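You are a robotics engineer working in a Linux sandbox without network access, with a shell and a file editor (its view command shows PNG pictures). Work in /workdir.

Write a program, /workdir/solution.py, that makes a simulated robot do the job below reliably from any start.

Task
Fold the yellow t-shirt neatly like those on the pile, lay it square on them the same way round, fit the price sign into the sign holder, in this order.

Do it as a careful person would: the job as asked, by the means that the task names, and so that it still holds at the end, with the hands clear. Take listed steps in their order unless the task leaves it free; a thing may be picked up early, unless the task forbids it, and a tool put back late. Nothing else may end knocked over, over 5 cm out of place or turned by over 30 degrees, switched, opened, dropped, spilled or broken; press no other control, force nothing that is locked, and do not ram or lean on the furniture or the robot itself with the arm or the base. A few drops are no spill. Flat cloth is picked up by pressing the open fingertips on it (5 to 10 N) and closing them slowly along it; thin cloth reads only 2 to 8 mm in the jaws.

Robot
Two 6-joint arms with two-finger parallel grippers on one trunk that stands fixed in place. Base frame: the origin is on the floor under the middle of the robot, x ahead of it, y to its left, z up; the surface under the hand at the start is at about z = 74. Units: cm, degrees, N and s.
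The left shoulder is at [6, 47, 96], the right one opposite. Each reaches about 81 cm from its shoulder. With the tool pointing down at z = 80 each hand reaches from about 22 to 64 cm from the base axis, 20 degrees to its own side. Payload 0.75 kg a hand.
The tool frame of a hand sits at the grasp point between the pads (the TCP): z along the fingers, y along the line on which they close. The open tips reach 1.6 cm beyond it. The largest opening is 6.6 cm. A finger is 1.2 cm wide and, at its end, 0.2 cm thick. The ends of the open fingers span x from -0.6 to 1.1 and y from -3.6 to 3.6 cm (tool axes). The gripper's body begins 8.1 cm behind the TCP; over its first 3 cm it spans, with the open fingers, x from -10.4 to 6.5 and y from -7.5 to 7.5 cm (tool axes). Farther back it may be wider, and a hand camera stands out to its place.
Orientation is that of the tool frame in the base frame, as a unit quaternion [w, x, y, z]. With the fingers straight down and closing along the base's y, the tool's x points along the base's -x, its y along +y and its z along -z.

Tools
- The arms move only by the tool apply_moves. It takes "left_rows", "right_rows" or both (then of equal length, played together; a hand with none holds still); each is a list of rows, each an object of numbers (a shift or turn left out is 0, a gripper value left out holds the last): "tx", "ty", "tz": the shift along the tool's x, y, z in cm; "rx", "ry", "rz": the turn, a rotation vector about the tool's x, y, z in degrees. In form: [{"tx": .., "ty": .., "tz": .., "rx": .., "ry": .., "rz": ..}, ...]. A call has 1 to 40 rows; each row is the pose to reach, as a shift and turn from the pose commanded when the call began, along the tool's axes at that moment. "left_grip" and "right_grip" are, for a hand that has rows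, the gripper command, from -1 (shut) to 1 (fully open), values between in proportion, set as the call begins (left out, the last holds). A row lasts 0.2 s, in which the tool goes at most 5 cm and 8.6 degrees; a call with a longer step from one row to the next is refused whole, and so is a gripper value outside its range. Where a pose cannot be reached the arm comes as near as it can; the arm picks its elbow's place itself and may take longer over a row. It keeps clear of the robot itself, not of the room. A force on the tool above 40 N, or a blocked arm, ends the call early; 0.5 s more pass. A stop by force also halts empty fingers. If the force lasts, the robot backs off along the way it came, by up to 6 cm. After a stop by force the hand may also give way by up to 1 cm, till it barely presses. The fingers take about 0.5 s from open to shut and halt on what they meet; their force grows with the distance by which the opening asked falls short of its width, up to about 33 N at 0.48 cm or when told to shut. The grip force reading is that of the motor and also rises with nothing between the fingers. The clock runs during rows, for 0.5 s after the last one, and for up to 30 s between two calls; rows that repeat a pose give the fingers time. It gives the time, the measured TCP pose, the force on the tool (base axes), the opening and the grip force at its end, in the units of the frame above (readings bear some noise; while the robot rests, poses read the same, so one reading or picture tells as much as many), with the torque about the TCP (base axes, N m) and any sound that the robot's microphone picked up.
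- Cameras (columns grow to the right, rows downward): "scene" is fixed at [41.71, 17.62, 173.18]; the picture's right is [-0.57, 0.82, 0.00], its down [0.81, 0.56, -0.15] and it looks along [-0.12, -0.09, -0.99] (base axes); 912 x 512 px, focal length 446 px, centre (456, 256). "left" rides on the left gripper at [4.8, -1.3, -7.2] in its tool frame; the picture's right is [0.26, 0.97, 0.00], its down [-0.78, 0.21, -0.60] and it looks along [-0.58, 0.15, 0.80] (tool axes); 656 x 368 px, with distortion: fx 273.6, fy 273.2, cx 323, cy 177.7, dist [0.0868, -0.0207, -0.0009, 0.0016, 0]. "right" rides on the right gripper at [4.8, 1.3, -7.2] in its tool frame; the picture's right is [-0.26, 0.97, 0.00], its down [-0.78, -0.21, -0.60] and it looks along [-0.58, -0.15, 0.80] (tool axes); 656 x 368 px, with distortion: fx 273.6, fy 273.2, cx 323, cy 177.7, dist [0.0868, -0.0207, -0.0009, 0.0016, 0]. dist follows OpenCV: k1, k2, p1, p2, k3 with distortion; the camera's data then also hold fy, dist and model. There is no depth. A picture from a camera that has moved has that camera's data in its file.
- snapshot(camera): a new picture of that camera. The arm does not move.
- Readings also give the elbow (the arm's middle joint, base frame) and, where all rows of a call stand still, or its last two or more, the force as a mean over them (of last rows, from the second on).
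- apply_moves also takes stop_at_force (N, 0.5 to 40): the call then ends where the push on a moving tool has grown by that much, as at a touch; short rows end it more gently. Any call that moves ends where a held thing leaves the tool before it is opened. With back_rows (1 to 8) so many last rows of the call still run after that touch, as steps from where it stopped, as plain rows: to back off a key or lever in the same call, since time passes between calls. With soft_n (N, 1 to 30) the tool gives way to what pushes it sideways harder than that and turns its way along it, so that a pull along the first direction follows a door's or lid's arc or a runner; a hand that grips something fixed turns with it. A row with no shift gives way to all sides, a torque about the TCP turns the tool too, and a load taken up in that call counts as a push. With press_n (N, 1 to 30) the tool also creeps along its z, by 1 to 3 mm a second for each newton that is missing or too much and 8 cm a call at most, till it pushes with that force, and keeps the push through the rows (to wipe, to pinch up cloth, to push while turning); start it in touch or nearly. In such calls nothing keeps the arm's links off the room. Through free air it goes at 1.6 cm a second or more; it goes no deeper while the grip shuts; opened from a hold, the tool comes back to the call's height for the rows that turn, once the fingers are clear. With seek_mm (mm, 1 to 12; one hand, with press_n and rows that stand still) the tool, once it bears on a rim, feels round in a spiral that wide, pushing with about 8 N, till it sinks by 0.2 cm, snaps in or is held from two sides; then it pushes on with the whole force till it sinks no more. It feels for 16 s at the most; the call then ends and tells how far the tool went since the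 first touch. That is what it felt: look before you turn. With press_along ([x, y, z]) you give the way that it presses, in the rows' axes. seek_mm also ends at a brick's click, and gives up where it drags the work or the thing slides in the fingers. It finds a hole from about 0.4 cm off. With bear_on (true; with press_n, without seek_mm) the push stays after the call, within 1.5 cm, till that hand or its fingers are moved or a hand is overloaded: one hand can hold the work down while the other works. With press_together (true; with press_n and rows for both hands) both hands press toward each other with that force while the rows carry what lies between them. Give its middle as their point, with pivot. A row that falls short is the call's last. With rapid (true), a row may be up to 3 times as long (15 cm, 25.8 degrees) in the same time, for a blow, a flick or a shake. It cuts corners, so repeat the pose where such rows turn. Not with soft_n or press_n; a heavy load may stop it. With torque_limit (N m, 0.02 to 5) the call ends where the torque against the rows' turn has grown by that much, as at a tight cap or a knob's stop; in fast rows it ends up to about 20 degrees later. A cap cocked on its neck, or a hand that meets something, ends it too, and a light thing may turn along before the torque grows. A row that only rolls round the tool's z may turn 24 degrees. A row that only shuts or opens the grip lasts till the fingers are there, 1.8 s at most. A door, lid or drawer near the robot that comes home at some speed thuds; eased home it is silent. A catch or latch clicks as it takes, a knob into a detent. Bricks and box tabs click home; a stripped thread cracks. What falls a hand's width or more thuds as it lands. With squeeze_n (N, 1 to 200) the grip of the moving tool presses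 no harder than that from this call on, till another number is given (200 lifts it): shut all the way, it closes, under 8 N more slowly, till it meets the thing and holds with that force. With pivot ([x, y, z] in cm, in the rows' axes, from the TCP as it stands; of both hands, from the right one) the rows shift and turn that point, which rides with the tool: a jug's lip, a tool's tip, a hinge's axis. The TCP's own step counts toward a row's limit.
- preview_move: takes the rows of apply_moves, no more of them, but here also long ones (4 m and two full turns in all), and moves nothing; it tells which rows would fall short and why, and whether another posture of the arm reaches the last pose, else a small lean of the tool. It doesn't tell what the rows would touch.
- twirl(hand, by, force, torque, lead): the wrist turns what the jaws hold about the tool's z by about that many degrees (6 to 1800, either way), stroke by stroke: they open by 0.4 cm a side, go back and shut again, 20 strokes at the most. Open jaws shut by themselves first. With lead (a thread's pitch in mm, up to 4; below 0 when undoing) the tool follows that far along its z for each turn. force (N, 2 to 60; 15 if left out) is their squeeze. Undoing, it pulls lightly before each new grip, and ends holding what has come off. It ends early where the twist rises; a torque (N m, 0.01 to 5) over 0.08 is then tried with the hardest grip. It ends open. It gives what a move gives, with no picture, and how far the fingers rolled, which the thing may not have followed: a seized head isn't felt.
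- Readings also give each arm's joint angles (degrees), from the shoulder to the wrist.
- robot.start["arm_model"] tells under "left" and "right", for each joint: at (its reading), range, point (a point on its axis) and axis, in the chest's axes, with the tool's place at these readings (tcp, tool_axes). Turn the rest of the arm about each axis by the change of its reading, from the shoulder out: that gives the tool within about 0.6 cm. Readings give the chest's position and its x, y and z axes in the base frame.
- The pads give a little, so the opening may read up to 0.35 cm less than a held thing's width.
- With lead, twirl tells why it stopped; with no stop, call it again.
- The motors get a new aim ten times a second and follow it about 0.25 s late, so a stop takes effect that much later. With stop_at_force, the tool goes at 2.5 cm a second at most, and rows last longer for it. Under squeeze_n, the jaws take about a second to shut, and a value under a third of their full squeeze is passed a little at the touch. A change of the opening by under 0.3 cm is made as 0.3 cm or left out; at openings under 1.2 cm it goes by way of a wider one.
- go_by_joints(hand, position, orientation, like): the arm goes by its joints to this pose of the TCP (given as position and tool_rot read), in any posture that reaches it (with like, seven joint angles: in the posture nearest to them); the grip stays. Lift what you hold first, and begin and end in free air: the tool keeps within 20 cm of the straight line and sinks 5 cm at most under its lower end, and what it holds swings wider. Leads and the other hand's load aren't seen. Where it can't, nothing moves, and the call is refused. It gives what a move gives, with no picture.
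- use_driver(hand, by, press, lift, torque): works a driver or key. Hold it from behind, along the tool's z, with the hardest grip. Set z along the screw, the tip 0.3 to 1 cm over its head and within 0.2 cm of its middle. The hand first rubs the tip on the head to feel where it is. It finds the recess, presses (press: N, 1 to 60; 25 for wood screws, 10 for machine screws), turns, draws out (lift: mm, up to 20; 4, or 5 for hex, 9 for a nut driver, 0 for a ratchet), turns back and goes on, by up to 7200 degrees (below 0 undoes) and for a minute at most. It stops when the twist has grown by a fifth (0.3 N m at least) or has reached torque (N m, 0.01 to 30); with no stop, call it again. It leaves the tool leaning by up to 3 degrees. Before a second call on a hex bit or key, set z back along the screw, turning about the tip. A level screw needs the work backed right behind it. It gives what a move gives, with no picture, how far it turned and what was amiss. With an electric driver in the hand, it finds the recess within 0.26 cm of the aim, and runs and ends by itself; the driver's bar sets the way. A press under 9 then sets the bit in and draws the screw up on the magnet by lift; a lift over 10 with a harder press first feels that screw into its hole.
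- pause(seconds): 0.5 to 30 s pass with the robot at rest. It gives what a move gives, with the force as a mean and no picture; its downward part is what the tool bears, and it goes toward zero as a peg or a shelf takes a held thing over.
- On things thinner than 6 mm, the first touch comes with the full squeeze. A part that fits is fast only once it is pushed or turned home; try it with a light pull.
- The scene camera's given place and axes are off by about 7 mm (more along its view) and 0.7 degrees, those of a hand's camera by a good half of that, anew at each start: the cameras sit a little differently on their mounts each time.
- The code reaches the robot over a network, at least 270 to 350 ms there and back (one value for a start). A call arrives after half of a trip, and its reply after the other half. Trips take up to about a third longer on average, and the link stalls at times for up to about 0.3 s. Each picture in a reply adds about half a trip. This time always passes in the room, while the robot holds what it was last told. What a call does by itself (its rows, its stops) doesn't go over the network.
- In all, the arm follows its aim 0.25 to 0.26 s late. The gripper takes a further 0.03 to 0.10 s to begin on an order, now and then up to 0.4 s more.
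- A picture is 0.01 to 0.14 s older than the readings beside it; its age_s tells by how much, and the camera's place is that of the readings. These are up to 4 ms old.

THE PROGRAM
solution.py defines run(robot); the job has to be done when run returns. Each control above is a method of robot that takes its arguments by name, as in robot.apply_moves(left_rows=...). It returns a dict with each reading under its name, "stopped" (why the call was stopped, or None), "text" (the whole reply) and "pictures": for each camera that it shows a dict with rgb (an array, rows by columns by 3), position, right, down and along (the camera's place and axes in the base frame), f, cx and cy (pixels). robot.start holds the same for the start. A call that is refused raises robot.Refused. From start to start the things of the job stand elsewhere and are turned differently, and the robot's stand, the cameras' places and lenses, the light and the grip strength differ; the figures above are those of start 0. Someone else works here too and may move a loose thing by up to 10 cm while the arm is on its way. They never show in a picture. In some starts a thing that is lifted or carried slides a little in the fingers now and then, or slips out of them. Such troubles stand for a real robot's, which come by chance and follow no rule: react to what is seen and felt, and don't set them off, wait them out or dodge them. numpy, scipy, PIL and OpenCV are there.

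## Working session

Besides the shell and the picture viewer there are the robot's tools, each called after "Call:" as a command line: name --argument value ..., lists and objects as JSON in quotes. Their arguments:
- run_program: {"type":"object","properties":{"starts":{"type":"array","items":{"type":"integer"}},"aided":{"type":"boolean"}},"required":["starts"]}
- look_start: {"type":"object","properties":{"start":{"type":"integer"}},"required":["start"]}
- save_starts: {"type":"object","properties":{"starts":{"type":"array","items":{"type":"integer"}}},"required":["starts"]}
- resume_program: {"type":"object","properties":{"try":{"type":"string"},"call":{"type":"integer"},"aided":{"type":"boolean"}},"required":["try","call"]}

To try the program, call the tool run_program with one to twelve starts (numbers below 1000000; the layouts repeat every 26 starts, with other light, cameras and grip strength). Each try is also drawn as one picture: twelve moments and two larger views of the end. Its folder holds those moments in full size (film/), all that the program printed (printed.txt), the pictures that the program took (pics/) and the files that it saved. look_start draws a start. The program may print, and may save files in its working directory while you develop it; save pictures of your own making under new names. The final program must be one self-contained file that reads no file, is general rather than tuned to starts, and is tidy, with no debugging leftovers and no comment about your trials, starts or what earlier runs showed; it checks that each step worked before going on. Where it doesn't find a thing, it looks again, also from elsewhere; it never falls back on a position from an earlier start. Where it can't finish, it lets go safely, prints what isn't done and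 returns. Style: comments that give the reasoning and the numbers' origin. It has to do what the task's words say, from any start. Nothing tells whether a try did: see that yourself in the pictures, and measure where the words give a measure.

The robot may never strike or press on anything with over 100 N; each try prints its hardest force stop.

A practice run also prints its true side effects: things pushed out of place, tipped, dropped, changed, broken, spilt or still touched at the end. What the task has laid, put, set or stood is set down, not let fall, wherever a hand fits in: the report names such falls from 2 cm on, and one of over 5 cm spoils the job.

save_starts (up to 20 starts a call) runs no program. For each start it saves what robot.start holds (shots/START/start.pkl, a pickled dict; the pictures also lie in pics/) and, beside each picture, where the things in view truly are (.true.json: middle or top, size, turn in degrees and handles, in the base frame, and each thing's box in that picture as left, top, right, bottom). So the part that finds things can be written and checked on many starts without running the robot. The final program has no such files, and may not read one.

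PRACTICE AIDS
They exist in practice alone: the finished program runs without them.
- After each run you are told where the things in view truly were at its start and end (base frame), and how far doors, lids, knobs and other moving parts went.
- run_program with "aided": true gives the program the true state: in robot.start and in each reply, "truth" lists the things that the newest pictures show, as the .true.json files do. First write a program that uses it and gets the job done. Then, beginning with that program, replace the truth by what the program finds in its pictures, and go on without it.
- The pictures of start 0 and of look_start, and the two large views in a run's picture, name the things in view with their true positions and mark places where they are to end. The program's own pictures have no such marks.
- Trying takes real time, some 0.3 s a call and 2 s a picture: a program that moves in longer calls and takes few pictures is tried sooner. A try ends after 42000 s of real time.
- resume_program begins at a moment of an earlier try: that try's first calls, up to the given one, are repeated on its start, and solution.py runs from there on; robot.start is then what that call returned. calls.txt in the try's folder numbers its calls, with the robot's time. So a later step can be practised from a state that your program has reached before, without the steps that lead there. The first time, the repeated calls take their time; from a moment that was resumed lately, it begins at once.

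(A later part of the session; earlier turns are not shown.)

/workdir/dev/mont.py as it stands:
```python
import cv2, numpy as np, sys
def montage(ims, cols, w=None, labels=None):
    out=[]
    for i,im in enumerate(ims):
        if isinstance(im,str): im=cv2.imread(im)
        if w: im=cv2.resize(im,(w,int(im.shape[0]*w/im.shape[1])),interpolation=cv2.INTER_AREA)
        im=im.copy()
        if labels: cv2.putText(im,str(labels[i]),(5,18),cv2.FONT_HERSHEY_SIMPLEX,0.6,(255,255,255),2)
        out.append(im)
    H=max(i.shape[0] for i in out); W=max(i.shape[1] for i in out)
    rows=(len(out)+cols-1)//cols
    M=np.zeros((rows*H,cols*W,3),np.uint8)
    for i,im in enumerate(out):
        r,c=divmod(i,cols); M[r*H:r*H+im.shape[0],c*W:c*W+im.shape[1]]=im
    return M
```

```bash
cd /workdir && python3 dev/un.py 059 "344 345 346 347 348 349 350 351 352 353 354 355" packet 11 4 && python3 dev/neat.py 059 2>&1 | tail -14; python3 dev/sz.py 059 2>&1 | tail -14
```

```text
059 344 chest [ 0.2 -0.4] -2 con 0.75 juts [0.5] neck by print [11.2 -0.7] by seam [10.7 -0.1] true  cam [-14. -28. 200.]
059 345 chest [-0.3 -0.9] 1 con 0.74 juts [1.3] neck by print [10.7 -0.8] by seam [10.1 -0.2] true  cam [-27. -14. 172.]
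059 346 chest [-0.7 -0. ] 4 con 0.63 juts [1.7] neck by print [10.2  0.7] by seam [9.6 0.8] true  cam [  6.  25. 173.]
059 347 chest [-0.7 -0.6] -0 con 0.70 juts [0.6] neck by print [10.3 -0.6] by seam [ 9.7 -0.6] true  cam [ -6.  12. 212.]
059 348 chest [-0.2  0. ] -1 con 0.68 juts [0.9] neck by print [10.8 -0.2] by seam [ 9.8 -0.2] true  cam [  3.  28. 172.]
059 349 chest [-0.7 -0.2] -3 con 0.72 juts [0.9] neck by print [10.3 -0.7] by seam [ 9.7 -0.4] true  cam [-13.  11. 174.]
059 350 chest [-0.1 -0.6] -2 con 0.69 juts [0.9] neck by print [10.9 -0.9] by seam [ 9.9 -0.5] true  cam [  6.  20. 172.]
059 351 chest [-0.8 -0.2] 0 con 0.72 juts [1.3] neck by print [10.2 -0.1] by seam [9.8 0.1] true  cam [-24.  27. 173.]
059 352 chest [-0.9 -0. ] 2 con 0.63 juts [0.6] neck by print [10.1  0.3] by seam [9.7 0.1] true  cam [-19.  -7. 175.]
059 353 chest [-1.2 -0.2] 2 con 0.72 juts [0.9] neck by print [9.8 0.1] by seam [9.2 0.7] true  cam [-24. -46. 187.]
059 354 chest [ 0.3 -0. ] -1 con 0.66 juts [0.3] neck by print [11.3 -0.3] by seam [10.1 -0.3] true  cam [  8.  22. 169.]
059 355 chest [0.3 0.5] -1 con 0.70 juts [1.6] neck by print [11.3  0.3] by seam [10.9  0.1] true  cam [-26.   7. 173.]
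059 344 near -12.0 far 11.8 right  -9.8 left 10.0 | L 23.8 W 19.8 | rect 23.7 x 19.8 turn   3 fill 0.91 | -9.5.. 9.0  -9.4.. 9.6  -9.8..10.0
059 345 near -13.0 far 11.3 right -10.6 left  8.9 | L 24.3 W 19.5 | rect 24.2 x 19.2 turn   3 fill 0.93 |-10.6.. 8.4 -10.0.. 8.9  -9.9.. 8.9
059 346 near -13.5 far 11.1 right  -9.7 left 10.3 | L 24.6 W 20.0 | rect 24.3 x 20.0 turn   1 fill 0.89 | -9.6..10.2  -9.5..10.3  -9.4..10.2
059 347 near -12.2 far 11.2 right -10.1 left 10.2 | L 23.4 W 20.3 | rect 22.9 x 20.0 turn   3 fill 0.94 |-10.1.. 9.4 -10.1.. 9.9  -9.7..10.2
059 348 near -12.8 far 11.0 right  -9.4 left 10.4 | L 23.8 W 19.8 | rect 23.9 x 19.7 turn  -1 fill 0.90 | -9.0..10.3  -9.3..10.0  -9.4.. 9.8
059 349 near -12.6 far  9.9 right  -9.1 left  9.8 | L 22.5 W 18.9 | rect 22.6 x 18.8 turn   2 fill 0.77 | -8.5.. 9.3  -9.0.. 9.6   0.3.. 9.6
059 350 near -12.6 far 10.9 right  -9.8 left 10.2 | L 23.5 W 20.0 | rect 23.7 x 19.9 turn  -1 fill 0.90 | -8.9..10.2  -9.4..10.1  -9.8..10.0
059 351 near -12.8 far 11.3 right  -9.9 left 11.1 | L 24.1 W 21.0 | rect 23.9 x 20.7 turn   3 fill 0.91 | -9.8..10.3  -9.7..10.6  -9.5..11.1
059 352 near -12.2 far 10.8 right  -9.8 left  9.8 | L 23.0 W 19.6 | rect 23.0 x 19.6 turn   2 fill 0.90 | -9.1.. 8.6  -9.0.. 9.4  -9.7.. 9.8
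059 353 near -12.4 far 11.8 right -10.8 left  9.6 | L 24.2 W 20.4 | rect 24.2 x 20.4 turn   0 fill 0.91 |-10.2.. 9.5 -10.3.. 9.6 -10.8.. 9.6
059 354 near -11.5 far 11.0 right  -9.7 left  9.9 | L 22.5 W 19.6 | rect 22.3 x 19.6 turn   1 fill 0.91 | -8.4.. 9.5  -9.1.. 9.6  -9.6.. 9.9
059 355 near -12.7 far 11.7 right  -9.8 left 11.3 | L 24.4 W 21.1 | rect 24.2 x 21.2 turn   3 fill 0.87 | -9.2.. 9.9  -9.6..10.9  -9.7..11.3
```

View /workdir/view/a.jpg

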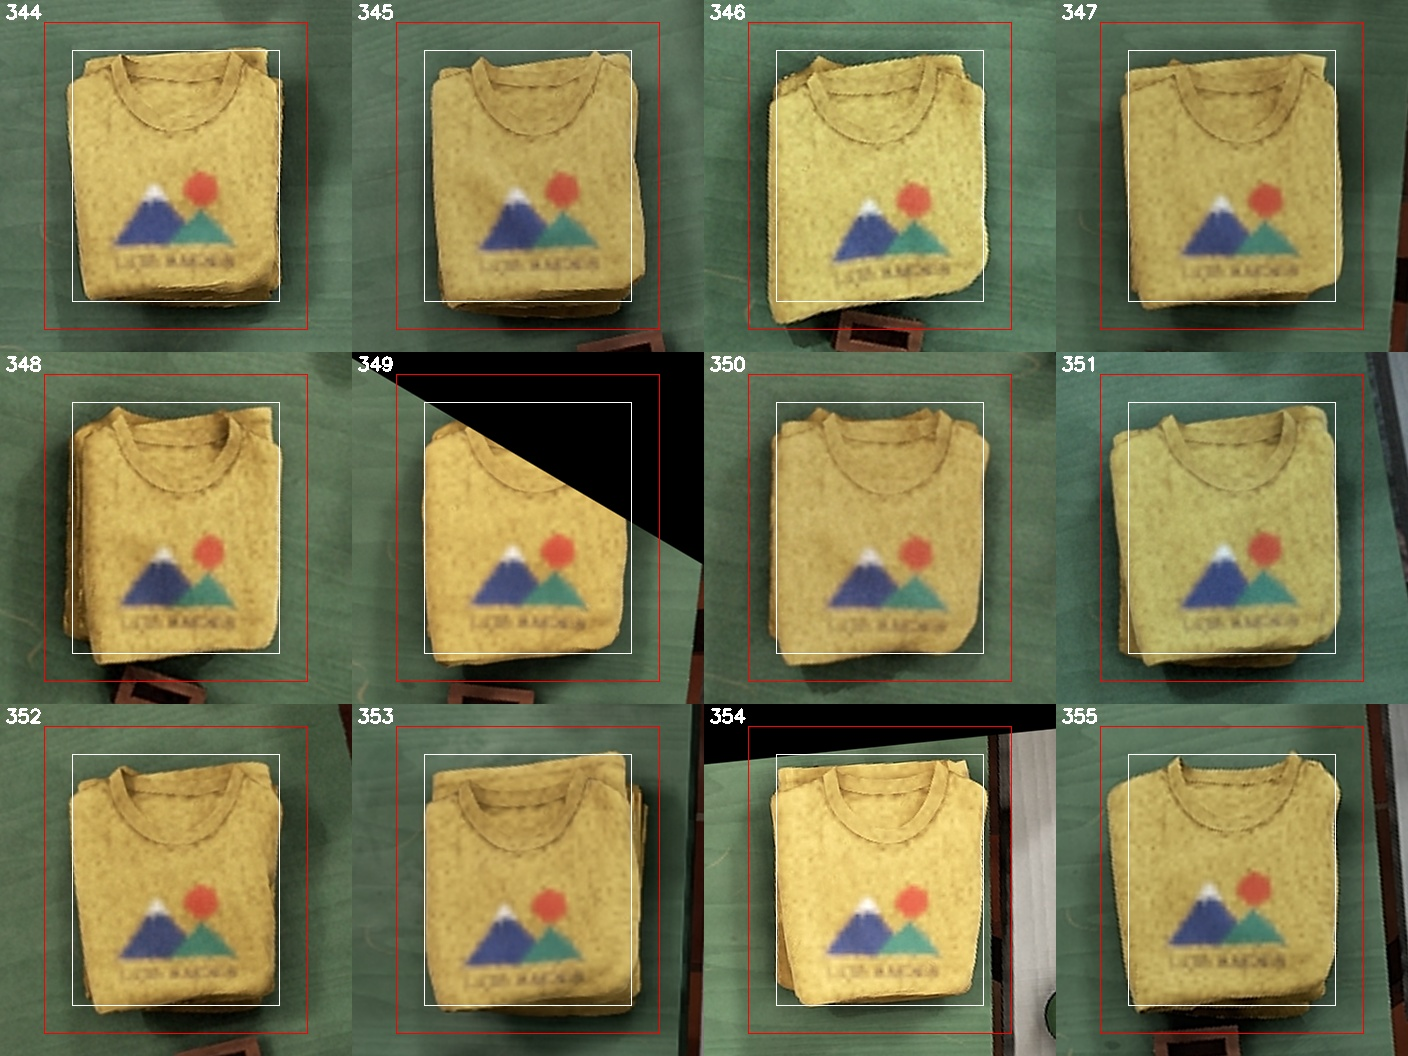

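```bash
cd /workdir && grep -n "def " src/p5.py
```

```text
22:    def __init__(self, robot):
32:    def picture(self, camera):
35:    def scene(self):
38:    def hand_view(self, hand):
44:    def views(self, *spots):
58:    def search(self, finder, *spots):
61:    def find(self, what, finder, *spots):
67:    def disturbed(self):
76:    def adjust(self, sightings):
84:    def calibrate(self):
108:    def calibrate_on_pile(self):
136:    def calibrate_hand_camera(self, hand, *spots):
145:    def survey(self):
157:    def note_pile(self, pile):
162:    def check_things(self):
170:    def hover(self, points):
175:    def look_again(self):
181:    def drag(self, hand, start, shift, turn):
194:    def bring_pile(self):
214:    def push_pile(self):
240:    def return_pile(self):
247:    def find_shirt(self):
249:        def whole(view):
260:    def slide_heap(self, middle, spots, goal):
280:    def tow(self, spot, goal):
287:    def place_heap(self, pile):
310:    def pinch(self, grips):
336:    def shut_on_cloth(self, hand):
350:    def check_hold(self, hands=HANDS):
354:    def carry(self, routes, **options):
362:    def lead(self, stages, pose):
372:    def release(self, hands, jaws):
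377:    def leave_fold(self, outward):
384:    def let_go(self):
396:    def lift_heap(self):
413:    def find_sleeves(self, chest):
422:            def end(view):
434:    def spread_again(self, hem, chest):
449:    def shake_out(self, hem, half_span):
453:        def routes(*path):
467:    def over_seams(self, line):
486:    def spread_and_double(self):
511:    def lies_true(self, fold):
519:    def double(self, line):
532:        def pose(hand, point, place=fold):
536:        def stages(place, *path):
548:    def has_hem(self, fold):
554:        def swing(*path):
571:    def take_crease(self, fold):
606:    def lay(self, along, headings):
615:        def pose(hand, point):
618:        def stages(*path):
637:    def square_packet(self):
642:        def look():
654:    def fold_shirt(self):
```

View /workdir/runs/059_start349/film.png

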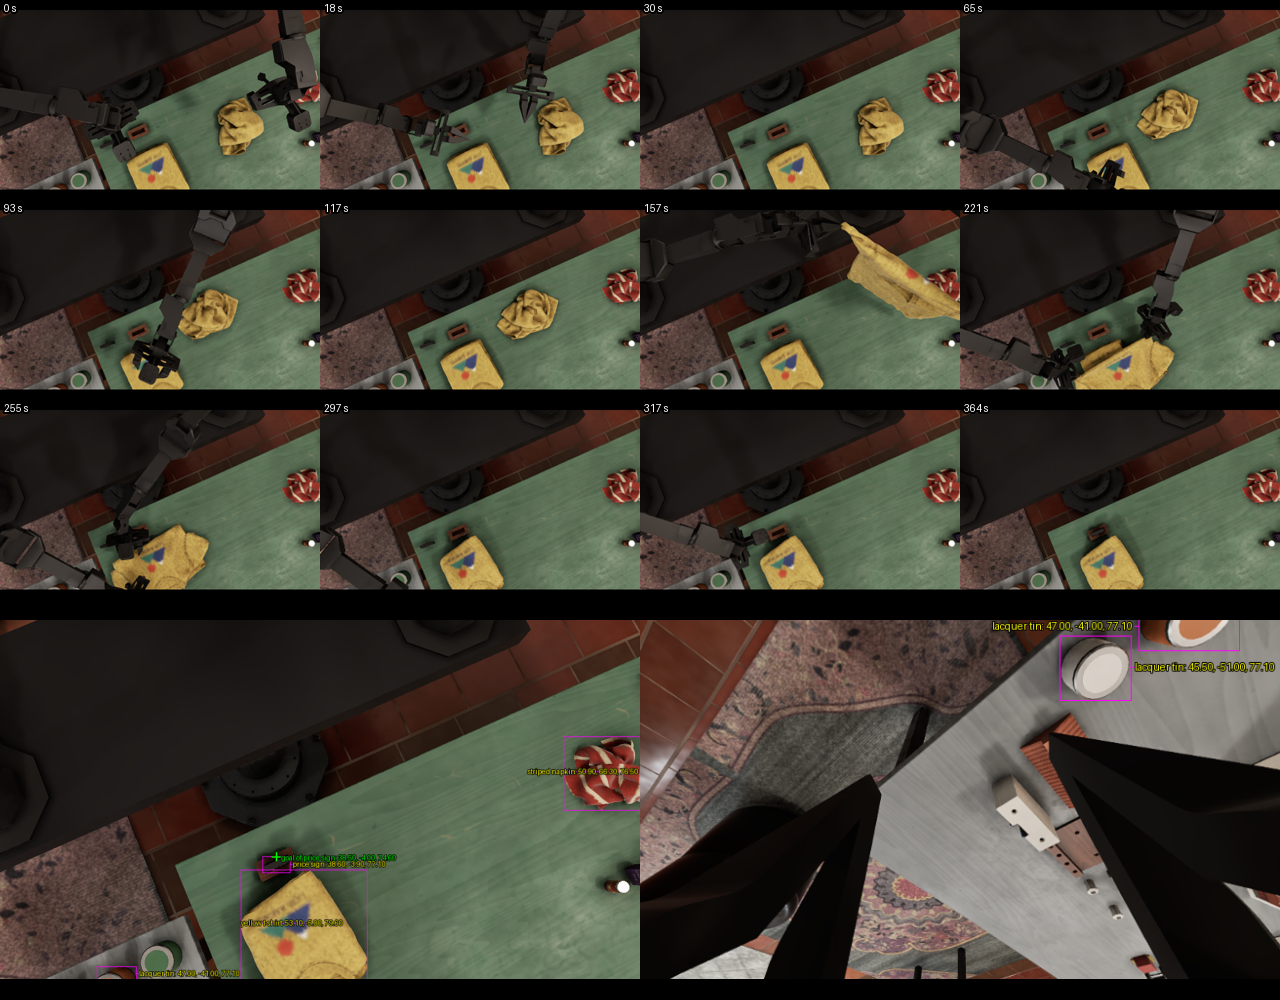

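```bash
cd /workdir && sed -n 145,246p src/p5.py; sed -n 637,700p src/p5.py
```

```text
    def survey(self):
        """Find the holder, the sign and the pile, and map the table."""
        self.arms.park()
        self.calibrate()
        ahead = [vec(x, y, 0) for x in (40, 60) for y in (-15, 15)]
        holder = self.find("sign holder", find_holder, *ahead)
        sign = self.find("sign", lambda view: find_sign(view, holder), holder(-10), holder(-10, -12), holder(10))
        self.home = self.find("pile", find_pile, *ahead[::-1])
        self.room = Room(self.last_view, holder, sign, self.home)
        self.calibrate_hand_camera("right", holder(-8, -3), holder(-14, -8), holder(0, 0), holder(-14, 0))
        log('SURVEY', holder, sign, self.home, 'edge', self.room.edge)  #DEV

    def note_pile(self, pile):
        """The pile is at that place without the robot's doing, so its home goes with it."""
        old, self.room.pile = self.room.pile, pile
        self.home = Place(self.home.origin + pile.origin - old.origin, self.home.heading + pile.heading - old.heading)

    def check_things(self):
        """Note where pile and sign are in the last view, in case someone has moved them."""
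        room, view = self.room, self.last_view
        room.sign, pile = find_sign(view, room.holder) or room.sign, find_pile(view, room.pile)
        if pile and not pile.near(room.pile, 1.5, 8):
            log('PILE MOVED', room.pile, pile)  #DEV
            self.note_pile(pile)

    def hover(self, points):
        """Bring the hands over these points. False if things were moved since the last look."""
        self.arms.move({hand: [radial(hand, at(point, 93))] for hand, point in points.items()})
        return not self.disturbed()

    def look_again(self):
        next(self.views())
        self.check_things()

    # ------------------------------------------------------------ the pile

    def drag(self, hand, start, shift, turn):
        """Press the open fingertips on something and draw it along by friction, turning it."""
        arms, heading = self.arms, bearing(hand, start + shift / 2)
        shift = shift + 0.6 * unit(shift)         # the soft arm ends about that short
        steps = [(start + shift * share, heading + turn * (share - 0.5)) for share in np.linspace(0, 1, 7)]
        tilt = next((tilt for tilt in range(10, 47, 3) if all(posture(hand, *touching(*step, tilt))[0] > 1 for step in steps)), 47)
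        poses = [touching(*step, tilt) for step in steps]
        arms.touch_down({hand: poses[0]}, {hand: 6.6})
        arms.press(hand, 8)
        off = arms.aimed[hand][0] - poses[0][0]
        arms.go(hand, *[(point + off, rotation) for point, rotation in poses[1:]], step=1, hold=1, **arms.pressing(hand, 8))
        arms.lift([hand], 8)

    def bring_pile(self):
        """Draw the pile to where both hands reach it."""
        room = self.room
        for count in range(5):
            _, stroke = room.plan(self.home)
            log('PLAN', _, stroke)  #DEV
            if stroke is None:
                return
            if self.hover({stroke.hand: stroke.start}):
                self.drag(stroke.hand, at(stroke.start, PILE_TOP), stroke.shift, stroke.pile.heading - room.pile.heading)
                room.pile = self.find("pile", lambda view: find_pile(view, stroke.pile), stroke.pile.origin)
                log('PILE want', stroke.pile, 'got', room.pile, room.lay_cost(room.pile.origin, room.pile.heading))  #DEV
                if room.lay_cost(room.pile.origin, room.pile.heading) < 2.5 + 1.5 * count and room.return_cost(self.home) < 10:
                    return
            else:
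                self.look_again()
        # At this cost the hands fall short by 3 cm.
        if room.lay_cost(room.pile.origin, room.pile.heading) > 35:
            raise Trouble("the pile does not come within reach")

    def push_pile(self):
        """Push the pile homeward by its lowest shirt; pressing on top would only shift the new one."""
        arms, room = self.arms, self.room
        if self.home.near(room.pile, *MAY_STAY) or room.push_home(self.home) is None:
            return
        rim = room.pile.to_base(Likeness.POINTS)
        stack = self.find("pile", lambda view: Likeness(view, room.pile) if view.sees(rim).mean() > 0.55 else None, room.pile.origin)
        for _ in range(8):
            stroke = None if self.home.near(room.pile, *MAY_STAY) else room.push_home(self.home)
            if stroke is None:
                break
            log('PUSH', stroke)  #DEV
            hand, along = stroke.hand, unit(stroke.shift)
            length = np.linalg.norm(stroke.shift) + 0.5      # the soft arm ends about that short
            points = [at(stroke.start + along * s, TABLE + 1.3) for s in (*np.linspace(-RUN_UP, length, 5), length - 2.5)]
            poses = [touching(point, *level(hand, point, stroke.heading, 25)) for point in points]
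            if self.hover({hand: points[0]}):
                arms.go(hand, leaned(hand, poses[0][0] + UP * 9, poses[0][1]), jaws=0)
                arms.go(hand, (poses[0][0] + UP * 7 - at(arms.lag(hand), 0), poses[0][1]))
                arms.go(hand, (arms.aimed[hand][0] - UP * 7, poses[0][1]), step=2)
                lag = arms.lag(hand)
                arms.go(hand, *[(point - lag, turn) for point, turn in poses], step=1)
                arms.lift([hand], 10)
            room.pile = self.find("pile", lambda view: stack.find(view, stroke.pile), stroke.pile.origin)
            log('PILE want', stroke.pile, 'got', room.pile, 'home', self.home)  #DEV

    def return_pile(self):
        self.push_pile()
        if not self.home.near(self.room.pile, 4.5, 28):
            raise Trouble("the pile cannot be pushed home")

    # ------------------------------------------------------------ the shirt

    def square_packet(self):
        """See that the folded shirt lies square on the pile. If need be, slide it there by its top;
        only once, for the fingers dent it."""
        pile = self.room.pile

        def look():
            return self.find("folded shirt's print", lambda view: find_packet(view, pile), pile.origin)

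        packet = look()
        if not pile.near(packet, 1.7, 9) or (jutting(self.last_view, pile) > 2.2 and not pile.near(packet, 1, 4)):
            hand = min(HANDS, key=lambda hand: distance(hand, packet.origin))
            self.drag(hand, packet(0, 0, STACK_TOP - 0.7), pile.origin - packet.origin, pile.heading - packet.heading)
            packet = look()
            state(self, 'squared', pile)  #DEV
        if not pile.near(packet, 2.5, 10) or jutting(self.last_view, pile) > 2.5:
            raise Trouble("the shirt does not lie neatly folded and square on the pile")

    def fold_shirt(self):
        room = self.room
        cost, stroke = room.plan(self.home)
        # The sign is moved out of the way if that helps much, or at all when room is scarce.
        if room.with_things(sign=room.sign_aside()).plan(self.home)[0] < cost - (4 if cost < 20 else 0.5):
            self.stand_sign_aside(self.pick_sign())
            cost, stroke = room.plan(self.home)
        if stroke:
            self.place_heap(stroke.pile)
        self.bring_pile()
        self.calibrate_on_pile()
        self.lay(*self.take_crease(self.spread_and_double()))
        state(self, 'laid', room.pile)  #DEV
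        self.inspect()  #DEV
        self.square_packet()
```

```bash
cd /workdir && grep -n "MAY_STAY" src/*.py; ls runs | tail -40 | tr '\n' ' '; ls runs/059_start349; cat dev/rr.py | head -60; python3 dev/rr.py 057 058 | tail -30
```

```text
src/p1.py:30:MAY_STAY = (3.6, 22.0)          # a pile moved and turned by less is safely within 5 cm and 30 degrees
src/p4.py:190:            if home.near(room.pile, *MAY_STAY):
src/p4.py:209:        away = np.maximum(np.linalg.norm(origins - home.origin, axis=1) / MAY_STAY[0], np.abs(wrap(headings - home.heading)) / MAY_STAY[1])
src/p5.py:217:        if self.home.near(room.pile, *MAY_STAY) or room.push_home(self.home) is None:
src/p5.py:222:            stroke = None if self.home.near(room.pile, *MAY_STAY) else room.push_home(self.home)
054_start320 054_start321 055_start314 056_start314 057_start309 057_start314 057_start322 057_start323 057_start324 057_start325 057_start326 057_start327 057_start328 057_start329 057_start330 057_start331 058_start332 058_start333 058_start334 058_start335 058_start336 058_start337 058_start338 058_start339 058_start340 058_start341 058_start342 058_start343 059_start344 059_start345 059_start346 059_start347 059_start348 059_start349 059_start350 059_start351 059_start352 059_start353 059_start354 059_start355 calls.txt
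film
film.png
pics
printed.txt
solution.py
un.pkl
"""rr.py runs: true rectangle of the laid packet in the frame of the true pile top"""
import sys,pickle,ast; sys.path.insert(0,'/workdir/dev')
from pk import *
R=[]
for r in sys.argv[1:]:
  for d in sorted(glob.glob(f'/workdir/runs/{r}_start*')):
    lines=open(d+'/log.txt').read().split('\n')
    try: P=pile_of(lines); i=next(i for i,l in enumerate(lines) if l.startswith('STATE laid'))
    except StopIteration: continue
    t=ast.literal_eval(lines[i][11:]); S=pickle.load(open(d+'/snaps.pkl','rb')); n=int([l for l in lines[:i] if l.startswith('  snap')][-1].split()[1])
    ps=[(s['n'],s['truth']['folded yellow t-shirt']) for s in S if s['n']<=n and 'folded yellow t-shirt' in s['truth']][-1]
    top=max(ps[1],key=lambda q:q['centre'][2]); T=Place(at(np.array(top['centre']),0),top['yaw']+90)
    c=T.to_own(np.array(t['corners']))[:,:2]; c=c[np.argsort(np.arctan2(c[:,1],c[:,0]))]
    e=c[1]-c[0]; w=np.linalg.norm(c[2]-c[1]); row=[*c.mean(0),np.degrees(np.arctan2(e[1],e[0])),np.linalg.norm(e),w,*T.to_own(np.array(t['neck']))[:2],*T.to_own(P.origin)[:2],P.heading-T.heading,t['top_z']]
    print(d[-12:],n-ps[0],np.round(row,1).tolist(),c.round(1).tolist(),top.get('size')); R.append(row)
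print('mid x y, turn, len, wid, neck x y, pile est x y h, top'); print(np.median(R,0).round(1)); print(np.std(R,0).round(1))
057_start309 23 [-1.0, 0.8, -0.4, 20.8, 19.6, 10.0, -0.5, -0.3, 0.3, -1.8, 81.9] [[-10.1, -8.0], [10.8, -8.2], [8.2, 11.3], [-13.0, 8.1]] [18.9, 22.9, 2.1]
057_start314 23 [-1.1, 0.3, -1.4, 21.5, 16.0, 8.0, 0.2, -0.6, 0.2, -1.1, 82.3] [[-10.8, -6.8], [10.7, -7.4], [8.7, 8.5], [-12.9, 6.9]] [18.9, 22.9, 2.1]
057_start322 23 [-0.8, 0.2, 0.3, 20.0, 15.7, 8.5, 1.0, 0.1, 0.1, 1.3, 83.0] [[-9.7, -7.3], [10.3, -7.2], [7.8, 8.4], [-11.6, 6.7]] [18.9, 22.9, 2.1]
057_start323 23 [-0.4, 1.2, -1.3, 20.6, 15.6, 9.9, 0.1, -0.3, 0.5, -1.6, 82.2] [[-10.2, -5.9], [10.4, -6.4], [9.3, 9.1], [-11.1, 8.1]] [18.9, 22.9, 2.1]
057_start324 23 [-0.9, 0.7, -2.6, 20.1, 17.9, 8.2, 0.4, -0.3, 0.6, -1.3, 81.5] [[-10.2, -7.3], [9.8, -8.2], [9.3, 9.6], [-12.4, 8.6]] [18.9, 22.9, 2.1]
057_start325 23 [-0.4, 0.4, 0.3, 20.4, 17.5, 8.9, -1.1, -0.5, 0.2, -2.6, 81.8] [[-9.8, -8.2], [10.6, -8.1], [9.4, 9.4], [-11.7, 8.5]] [18.9, 22.9, 2.1]
057_start326 23 [-0.9, -0.2, 0.8, 20.9, 18.2, 8.7, -0.8, 0.3, 0.1, -1.0, 82.5] [[-10.7, -8.9], [10.3, -8.6], [7.1, 9.4], [-10.4, 7.1]] [18.9, 22.9, 2.1]
057_start327 23 [0.2, 0.0, 9.6, 21.2, 16.1, 8.8, -0.1, 0.0, -0.1, -0.8, 81.8] [[-9.0, -10.1], [11.9, -6.6], [10.1, 9.4], [-12.3, 7.5]] [18.9, 22.9, 2.1]
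057_start328 23 [-0.6, -0.1, -2.3, 19.6, 18.7, 9.3, -0.4, -0.5, -0.1, -0.0, 81.7] [[-10.4, -8.3], [9.2, -9.1], [10.1, 9.6], [-11.4, 7.3]] [18.9, 22.9, 2.1]
057_start329 23 [-0.6, 0.7, -0.4, 19.9, 15.4, 8.9, 0.2, 0.1, 0.3, -2.9, 82.4] [[-10.0, -7.1], [9.9, -7.3], [9.3, 8.1], [-11.4, 8.9]] [18.9, 22.9, 2.1]
057_start330 23 [0.6, -0.3, -2.8, 19.9, 20.1, 9.8, -0.6, -0.1, 0.1, -0.9, 81.7] [[-9.5, -9.4], [10.4, -10.4], [11.5, 9.7], [-10.1, 8.8]] [18.9, 22.9, 2.1]
057_start331 23 [-0.2, -0.5, 1.2, 18.4, 18.3, 9.0, -0.0, -0.4, 0.0, -1.6, 81.6] [[-8.2, -9.6], [10.2, -9.2], [9.3, 9.1], [-12.1, 7.8]] [18.9, 22.9, 2.1]
058_start332 23 [-1.0, 0.3, -5.8, 19.4, 17.4, 9.6, -0.3, -0.2, 0.2, 1.3, 82.2] [[-10.6, -6.7], [8.8, -8.7], [9.4, 8.7], [-11.5, 7.8]] [18.9, 22.9, 2.1]
058_start333 23 [0.0, 0.1, -3.0, 20.2, 17.8, 10.0, -0.4, -0.2, 0.6, -0.4, 81.5] [[-10.0, -7.7], [10.2, -8.7], [10.7, 9.1], [-10.7, 7.7]] [18.9, 22.9, 2.1]
058_start334 23 [0.1, -0.1, 2.5, 20.3, 17.4, 9.7, -0.5, 0.1, 0.3, -0.8, 81.5] [[-9.2, -8.8], [11.1, -8.0], [9.8, 9.4], [-11.4, 7.0]] [18.9, 22.9, 2.1]
058_start335 23 [-1.7, 0.1, -6.0, 20.9, 19.3, 9.0, -1.3, -0.4, 0.1, -1.5, 81.8] [[-11.3, -7.2], [9.5, -9.4], [7.4, 9.8], [-12.4, 7.1]] [18.9, 22.9, 2.1]
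058_start336 23 [0.4, -0.0, -4.1, 20.5, 18.0, 9.5, 0.0, 0.0, 0.1, -0.9, 82.0] [[-9.7, -7.8], [10.7, -9.3], [11.4, 8.7], [-10.6, 8.2]] [18.9, 22.9, 2.1]
058_start337 24 [-0.5, 0.9, 0.9, 19.6, 19.3, 10.7, -0.8, 0.0, 0.5, 0.1, 83.5] [[-9.5, -8.2], [10.1, -7.9], [7.9, 11.3], [-10.5, 8.4]] [18.9, 22.9, 2.1]
058_start338 23 [-1.3, 0.7, -0.2, 21.4, 19.7, 8.9, -1.4, -0.7, 0.4, -0.7, 82.9] [[-11.0, -8.1], [10.4, -8.2], [7.0, 11.3], [-11.6, 8.0]] [18.9, 22.9, 2.1]
058_start339 23 [-1.6, 1.6, -2.7, 19.8, 20.0, 9.3, -0.0, -0.1, 0.3, -2.5, 81.3] [[-10.2, -7.4], [9.6, -8.4], [6.9, 11.4], [-12.6, 11.0]] [18.9, 22.9, 2.1]
058_start340 23 [0.3, -0.4, 0.3, 19.3, 16.1, 8.8, -0.1, -0.4, 0.2, -0.5, 82.0] [[-9.0, -9.0], [10.3, -9.0], [10.6, 7.2], [-10.8, 9.3]] [18.9, 22.9, 2.1]
058_start341 23 [-1.3, 0.8, 2.9, 20.2, 18.7, 8.6, -1.1, -0.3, 0.1, -0.8, 83.2] [[-9.9, -8.7], [10.2, -7.7], [7.1, 10.7], [-12.6, 8.9]] [18.9, 22.9, 2.1]
058_start342 23 [0.3, -1.1, -1.6, 21.1, 14.8, 10.3, -1.5, -0.3, 0.4, 0.5, 83.1] [[-10.2, -8.1], [10.9, -8.7], [11.3, 6.2], [-10.7, 6.4]] [18.9, 22.9, 2.1]
058_start343 23 [-0.9, 0.0, -5.5, 18.9, 20.1, 8.9, 0.0, 0.1, 0.2, -1.5, 81.7] [[-9.4, -8.3], [9.4, -10.1], [8.8, 10.0], [-12.5, 8.6]] [18.9, 22.9, 2.1]
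mid x y, turn, len, wid, neck x y, pile est x y h, top
[-0.6  0.1 -0.9 20.2 17.9  9.  -0.4 -0.2  0.2 -0.9 82. ]
[0.6 0.6 3.2 0.8 1.6 0.7 0.6 0.3 0.2 1.  0.6]
```

```bash
cd /workdir && sed -n '/def return_cost/,/^    def [a-z_]*(self/p' src/p4.py; sed -n '/def push_home/,/^    def [a-z_]*(self/p' src/p4.py; sed -n '/def plan/,$p' src/p4.py | head -90
```

```text
    def return_cost(self, home):
        """Grows with the number of pushes that take the pile home from here."""
        room = self
        for count in range(5):
            if home.near(room.pile, *MAY_STAY):
                return 1.2 * count
            stroke = room.push_home(home)
            if stroke is None:
                break
            room = room.with_things(pile=stroke.pile)
        return 8 if home.near(room.pile, 4.2, 25) else 30

    def cost(self, home):
    def push_home(self, home):
        """The push on a side of the pile that brings it nearest to its home, or None.

        The fingers slide along a side with little friction, so pushes are square to it and short.
        """
        normals, asides, lengths = combinations((0, -90, 90), np.arange(-7, 7.1, 1), range(2, 8)).T
        inward, levers = self.pile.heading + normals, way(normals + 90) * asides[:, None]
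        starts = self.pile.to_base(levers - way(normals) * vec(PILE_LONG, PILE_WIDE, 0) / 2)
        shifts = way(inward) * lengths[:, None]
        stages = follow(self.pile, levers, shifts, 75)
        origins, headings = stages[-1]
        misses = np.hypot(np.linalg.norm(origins - home.origin, axis=1), wrap(headings - home.heading) / 6)
        free, options = self.keeps_clear(stages), []
        for hand in HANDS:
            # The gripper's body clears the packet if it points at the side to within 35 degrees.
            tool = inward + np.clip(wrap(bearing(hand, starts) - inward), -35, 35)
            behind = starts - RUN_UP * way(inward) - way(tool) * vec(0, 2, 5, 9)[:, None, None]
            good = free & (distance(hand, starts + shifts - 15 * way(tool)) < 57.5) & (np.abs(wrap(tool - bearing(hand, starts))) < 45)
            good &= (self.to_holder(behind[:2]).min(0) > 1.8) & (self.to_sign(behind).min(0) > 5) & (self.to_clutter(behind).min(0) > 6)
            cost = np.where(good, misses + np.abs(asides) / 10, np.inf)
            k = cost.argmin()
            options.append((cost[k], Stroke(hand, starts[k], shifts[k], tool[k], Place(origins[k], headings[k]))))
        cost, stroke = min(options, key=lambda option: option[0])
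        return stroke if cost < np.hypot(*home.gap(self.pile) / vec(1, 6)) - 0.3 else None

    def return_cost(self, home):
    def plan(self, home, drags=2):
        """The cost of the best plan with up to so many drags of the pile, and its first drag or None."""
        table = combinations(range(-6, 7, 3), (-5, -2.5, 0, 2.5, 5), [0], np.arange(-18, 5, 1.5), np.arange(-21, 19, 1.5), [0])
        contacts, shifts = table[:, :3], table[:, 3:]
        stages, starts = follow(self.pile, contacts, shifts, 144), self.pile.to_base(contacts)
        origins, headings = stages[-1]
        outs = np.array([np.maximum(distance(hand, starts), distance(hand, starts + shifts)) for hand in HANDS])
        away = np.maximum(np.linalg.norm(origins - home.origin, axis=1) / MAY_STAY[0], np.abs(wrap(headings - home.heading)) / MAY_STAY[1])
        # Beyond 72 cm from the shoulder the fingertips slide over the pile without taking it along.
        effort = (2 + 0.2 * np.linalg.norm(shifts, axis=1) + 0.15 * np.linalg.norm(contacts, axis=1) + 1.5 * (away > 0.85)
                  + 8 * np.maximum(outs.min(0) - 71.3, 0) ** 2 + 99 * ~self.keeps_clear(stages))
        costs, strokes, plans = effort + self.lay_cost(origins, headings), [], [(self.cost(home), None)]
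        # The full cost is slow to reckon. It is taken for six places well apart, and for more
        # between them only while there is no good plan.
        nearest = np.full(len(costs), np.inf)
        for apart in [3] * 6 + [1.2] * 24:
            k = np.where(nearest < apart, np.inf, costs).argmin()
            if apart < 3 and min(plan[0] for plan in plans) < max(12, costs[k] + 2):
                break
            hand = HANDS[outs[:, k].argmin()]
            stroke = Stroke(hand, starts[k], shifts[k], bearing(hand, starts[k]), Place(origins[k], headings[k]))
            strokes.append((effort[k], stroke))
            plans.append((effort[k] + self.with_things(pile=stroke.pile).cost(home), stroke))
            nearest = np.minimum(nearest, np.linalg.norm(origins - origins[k], axis=1))
        if drags > 1 and min(plan[0] for plan in plans) > 12:
            plans += [(cost + self.with_things(pile=stroke.pile).plan(home, 1)[0], stroke) for cost, stroke in strokes[:6]]
        return min(plans, key=lambda plan: plan[0])

    def ease(self, pose):
        """The room to spare (cm; 10 degrees count as 1) for the right hand in a pose near the table."""
        point, turn = pose
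        spare, bend = posture("right", point, turn)
        body = point + turn.apply(combinations((-10.4, -2, 6.5), (-7.5, 0, 7.5), [-8.1]))
        tops = np.where(self.to_pile(body) < 1, STACK_TOP, self.with_things(sign=self.pile).height(body, 1))
        twist = wrap(heading_of(turn.apply([0, 1, 0])) - 90 - bearing("right", point))
        wrist = point - HAND * turn.apply(UP)     # it has to keep clear of the shoulder and of the trunk
        return min(spare - 0.5, (bend - 20) / 10, (114 - bend) / 10, (160 - abs(twist)) / 10, (body[:, 2] - tops).min() - 0.5,
                   distance("right", wrist) - 22, np.hypot(wrist[0], wrist[1] / 1.5) - 22)

    def sign_aside(self):
        """A place for the sign that is out of the way: at the table's edge, to the holder's right."""
        return Place(vec(self.edge + 4.5, self.holder.origin[1] - 12, 0), self.holder.heading)
```

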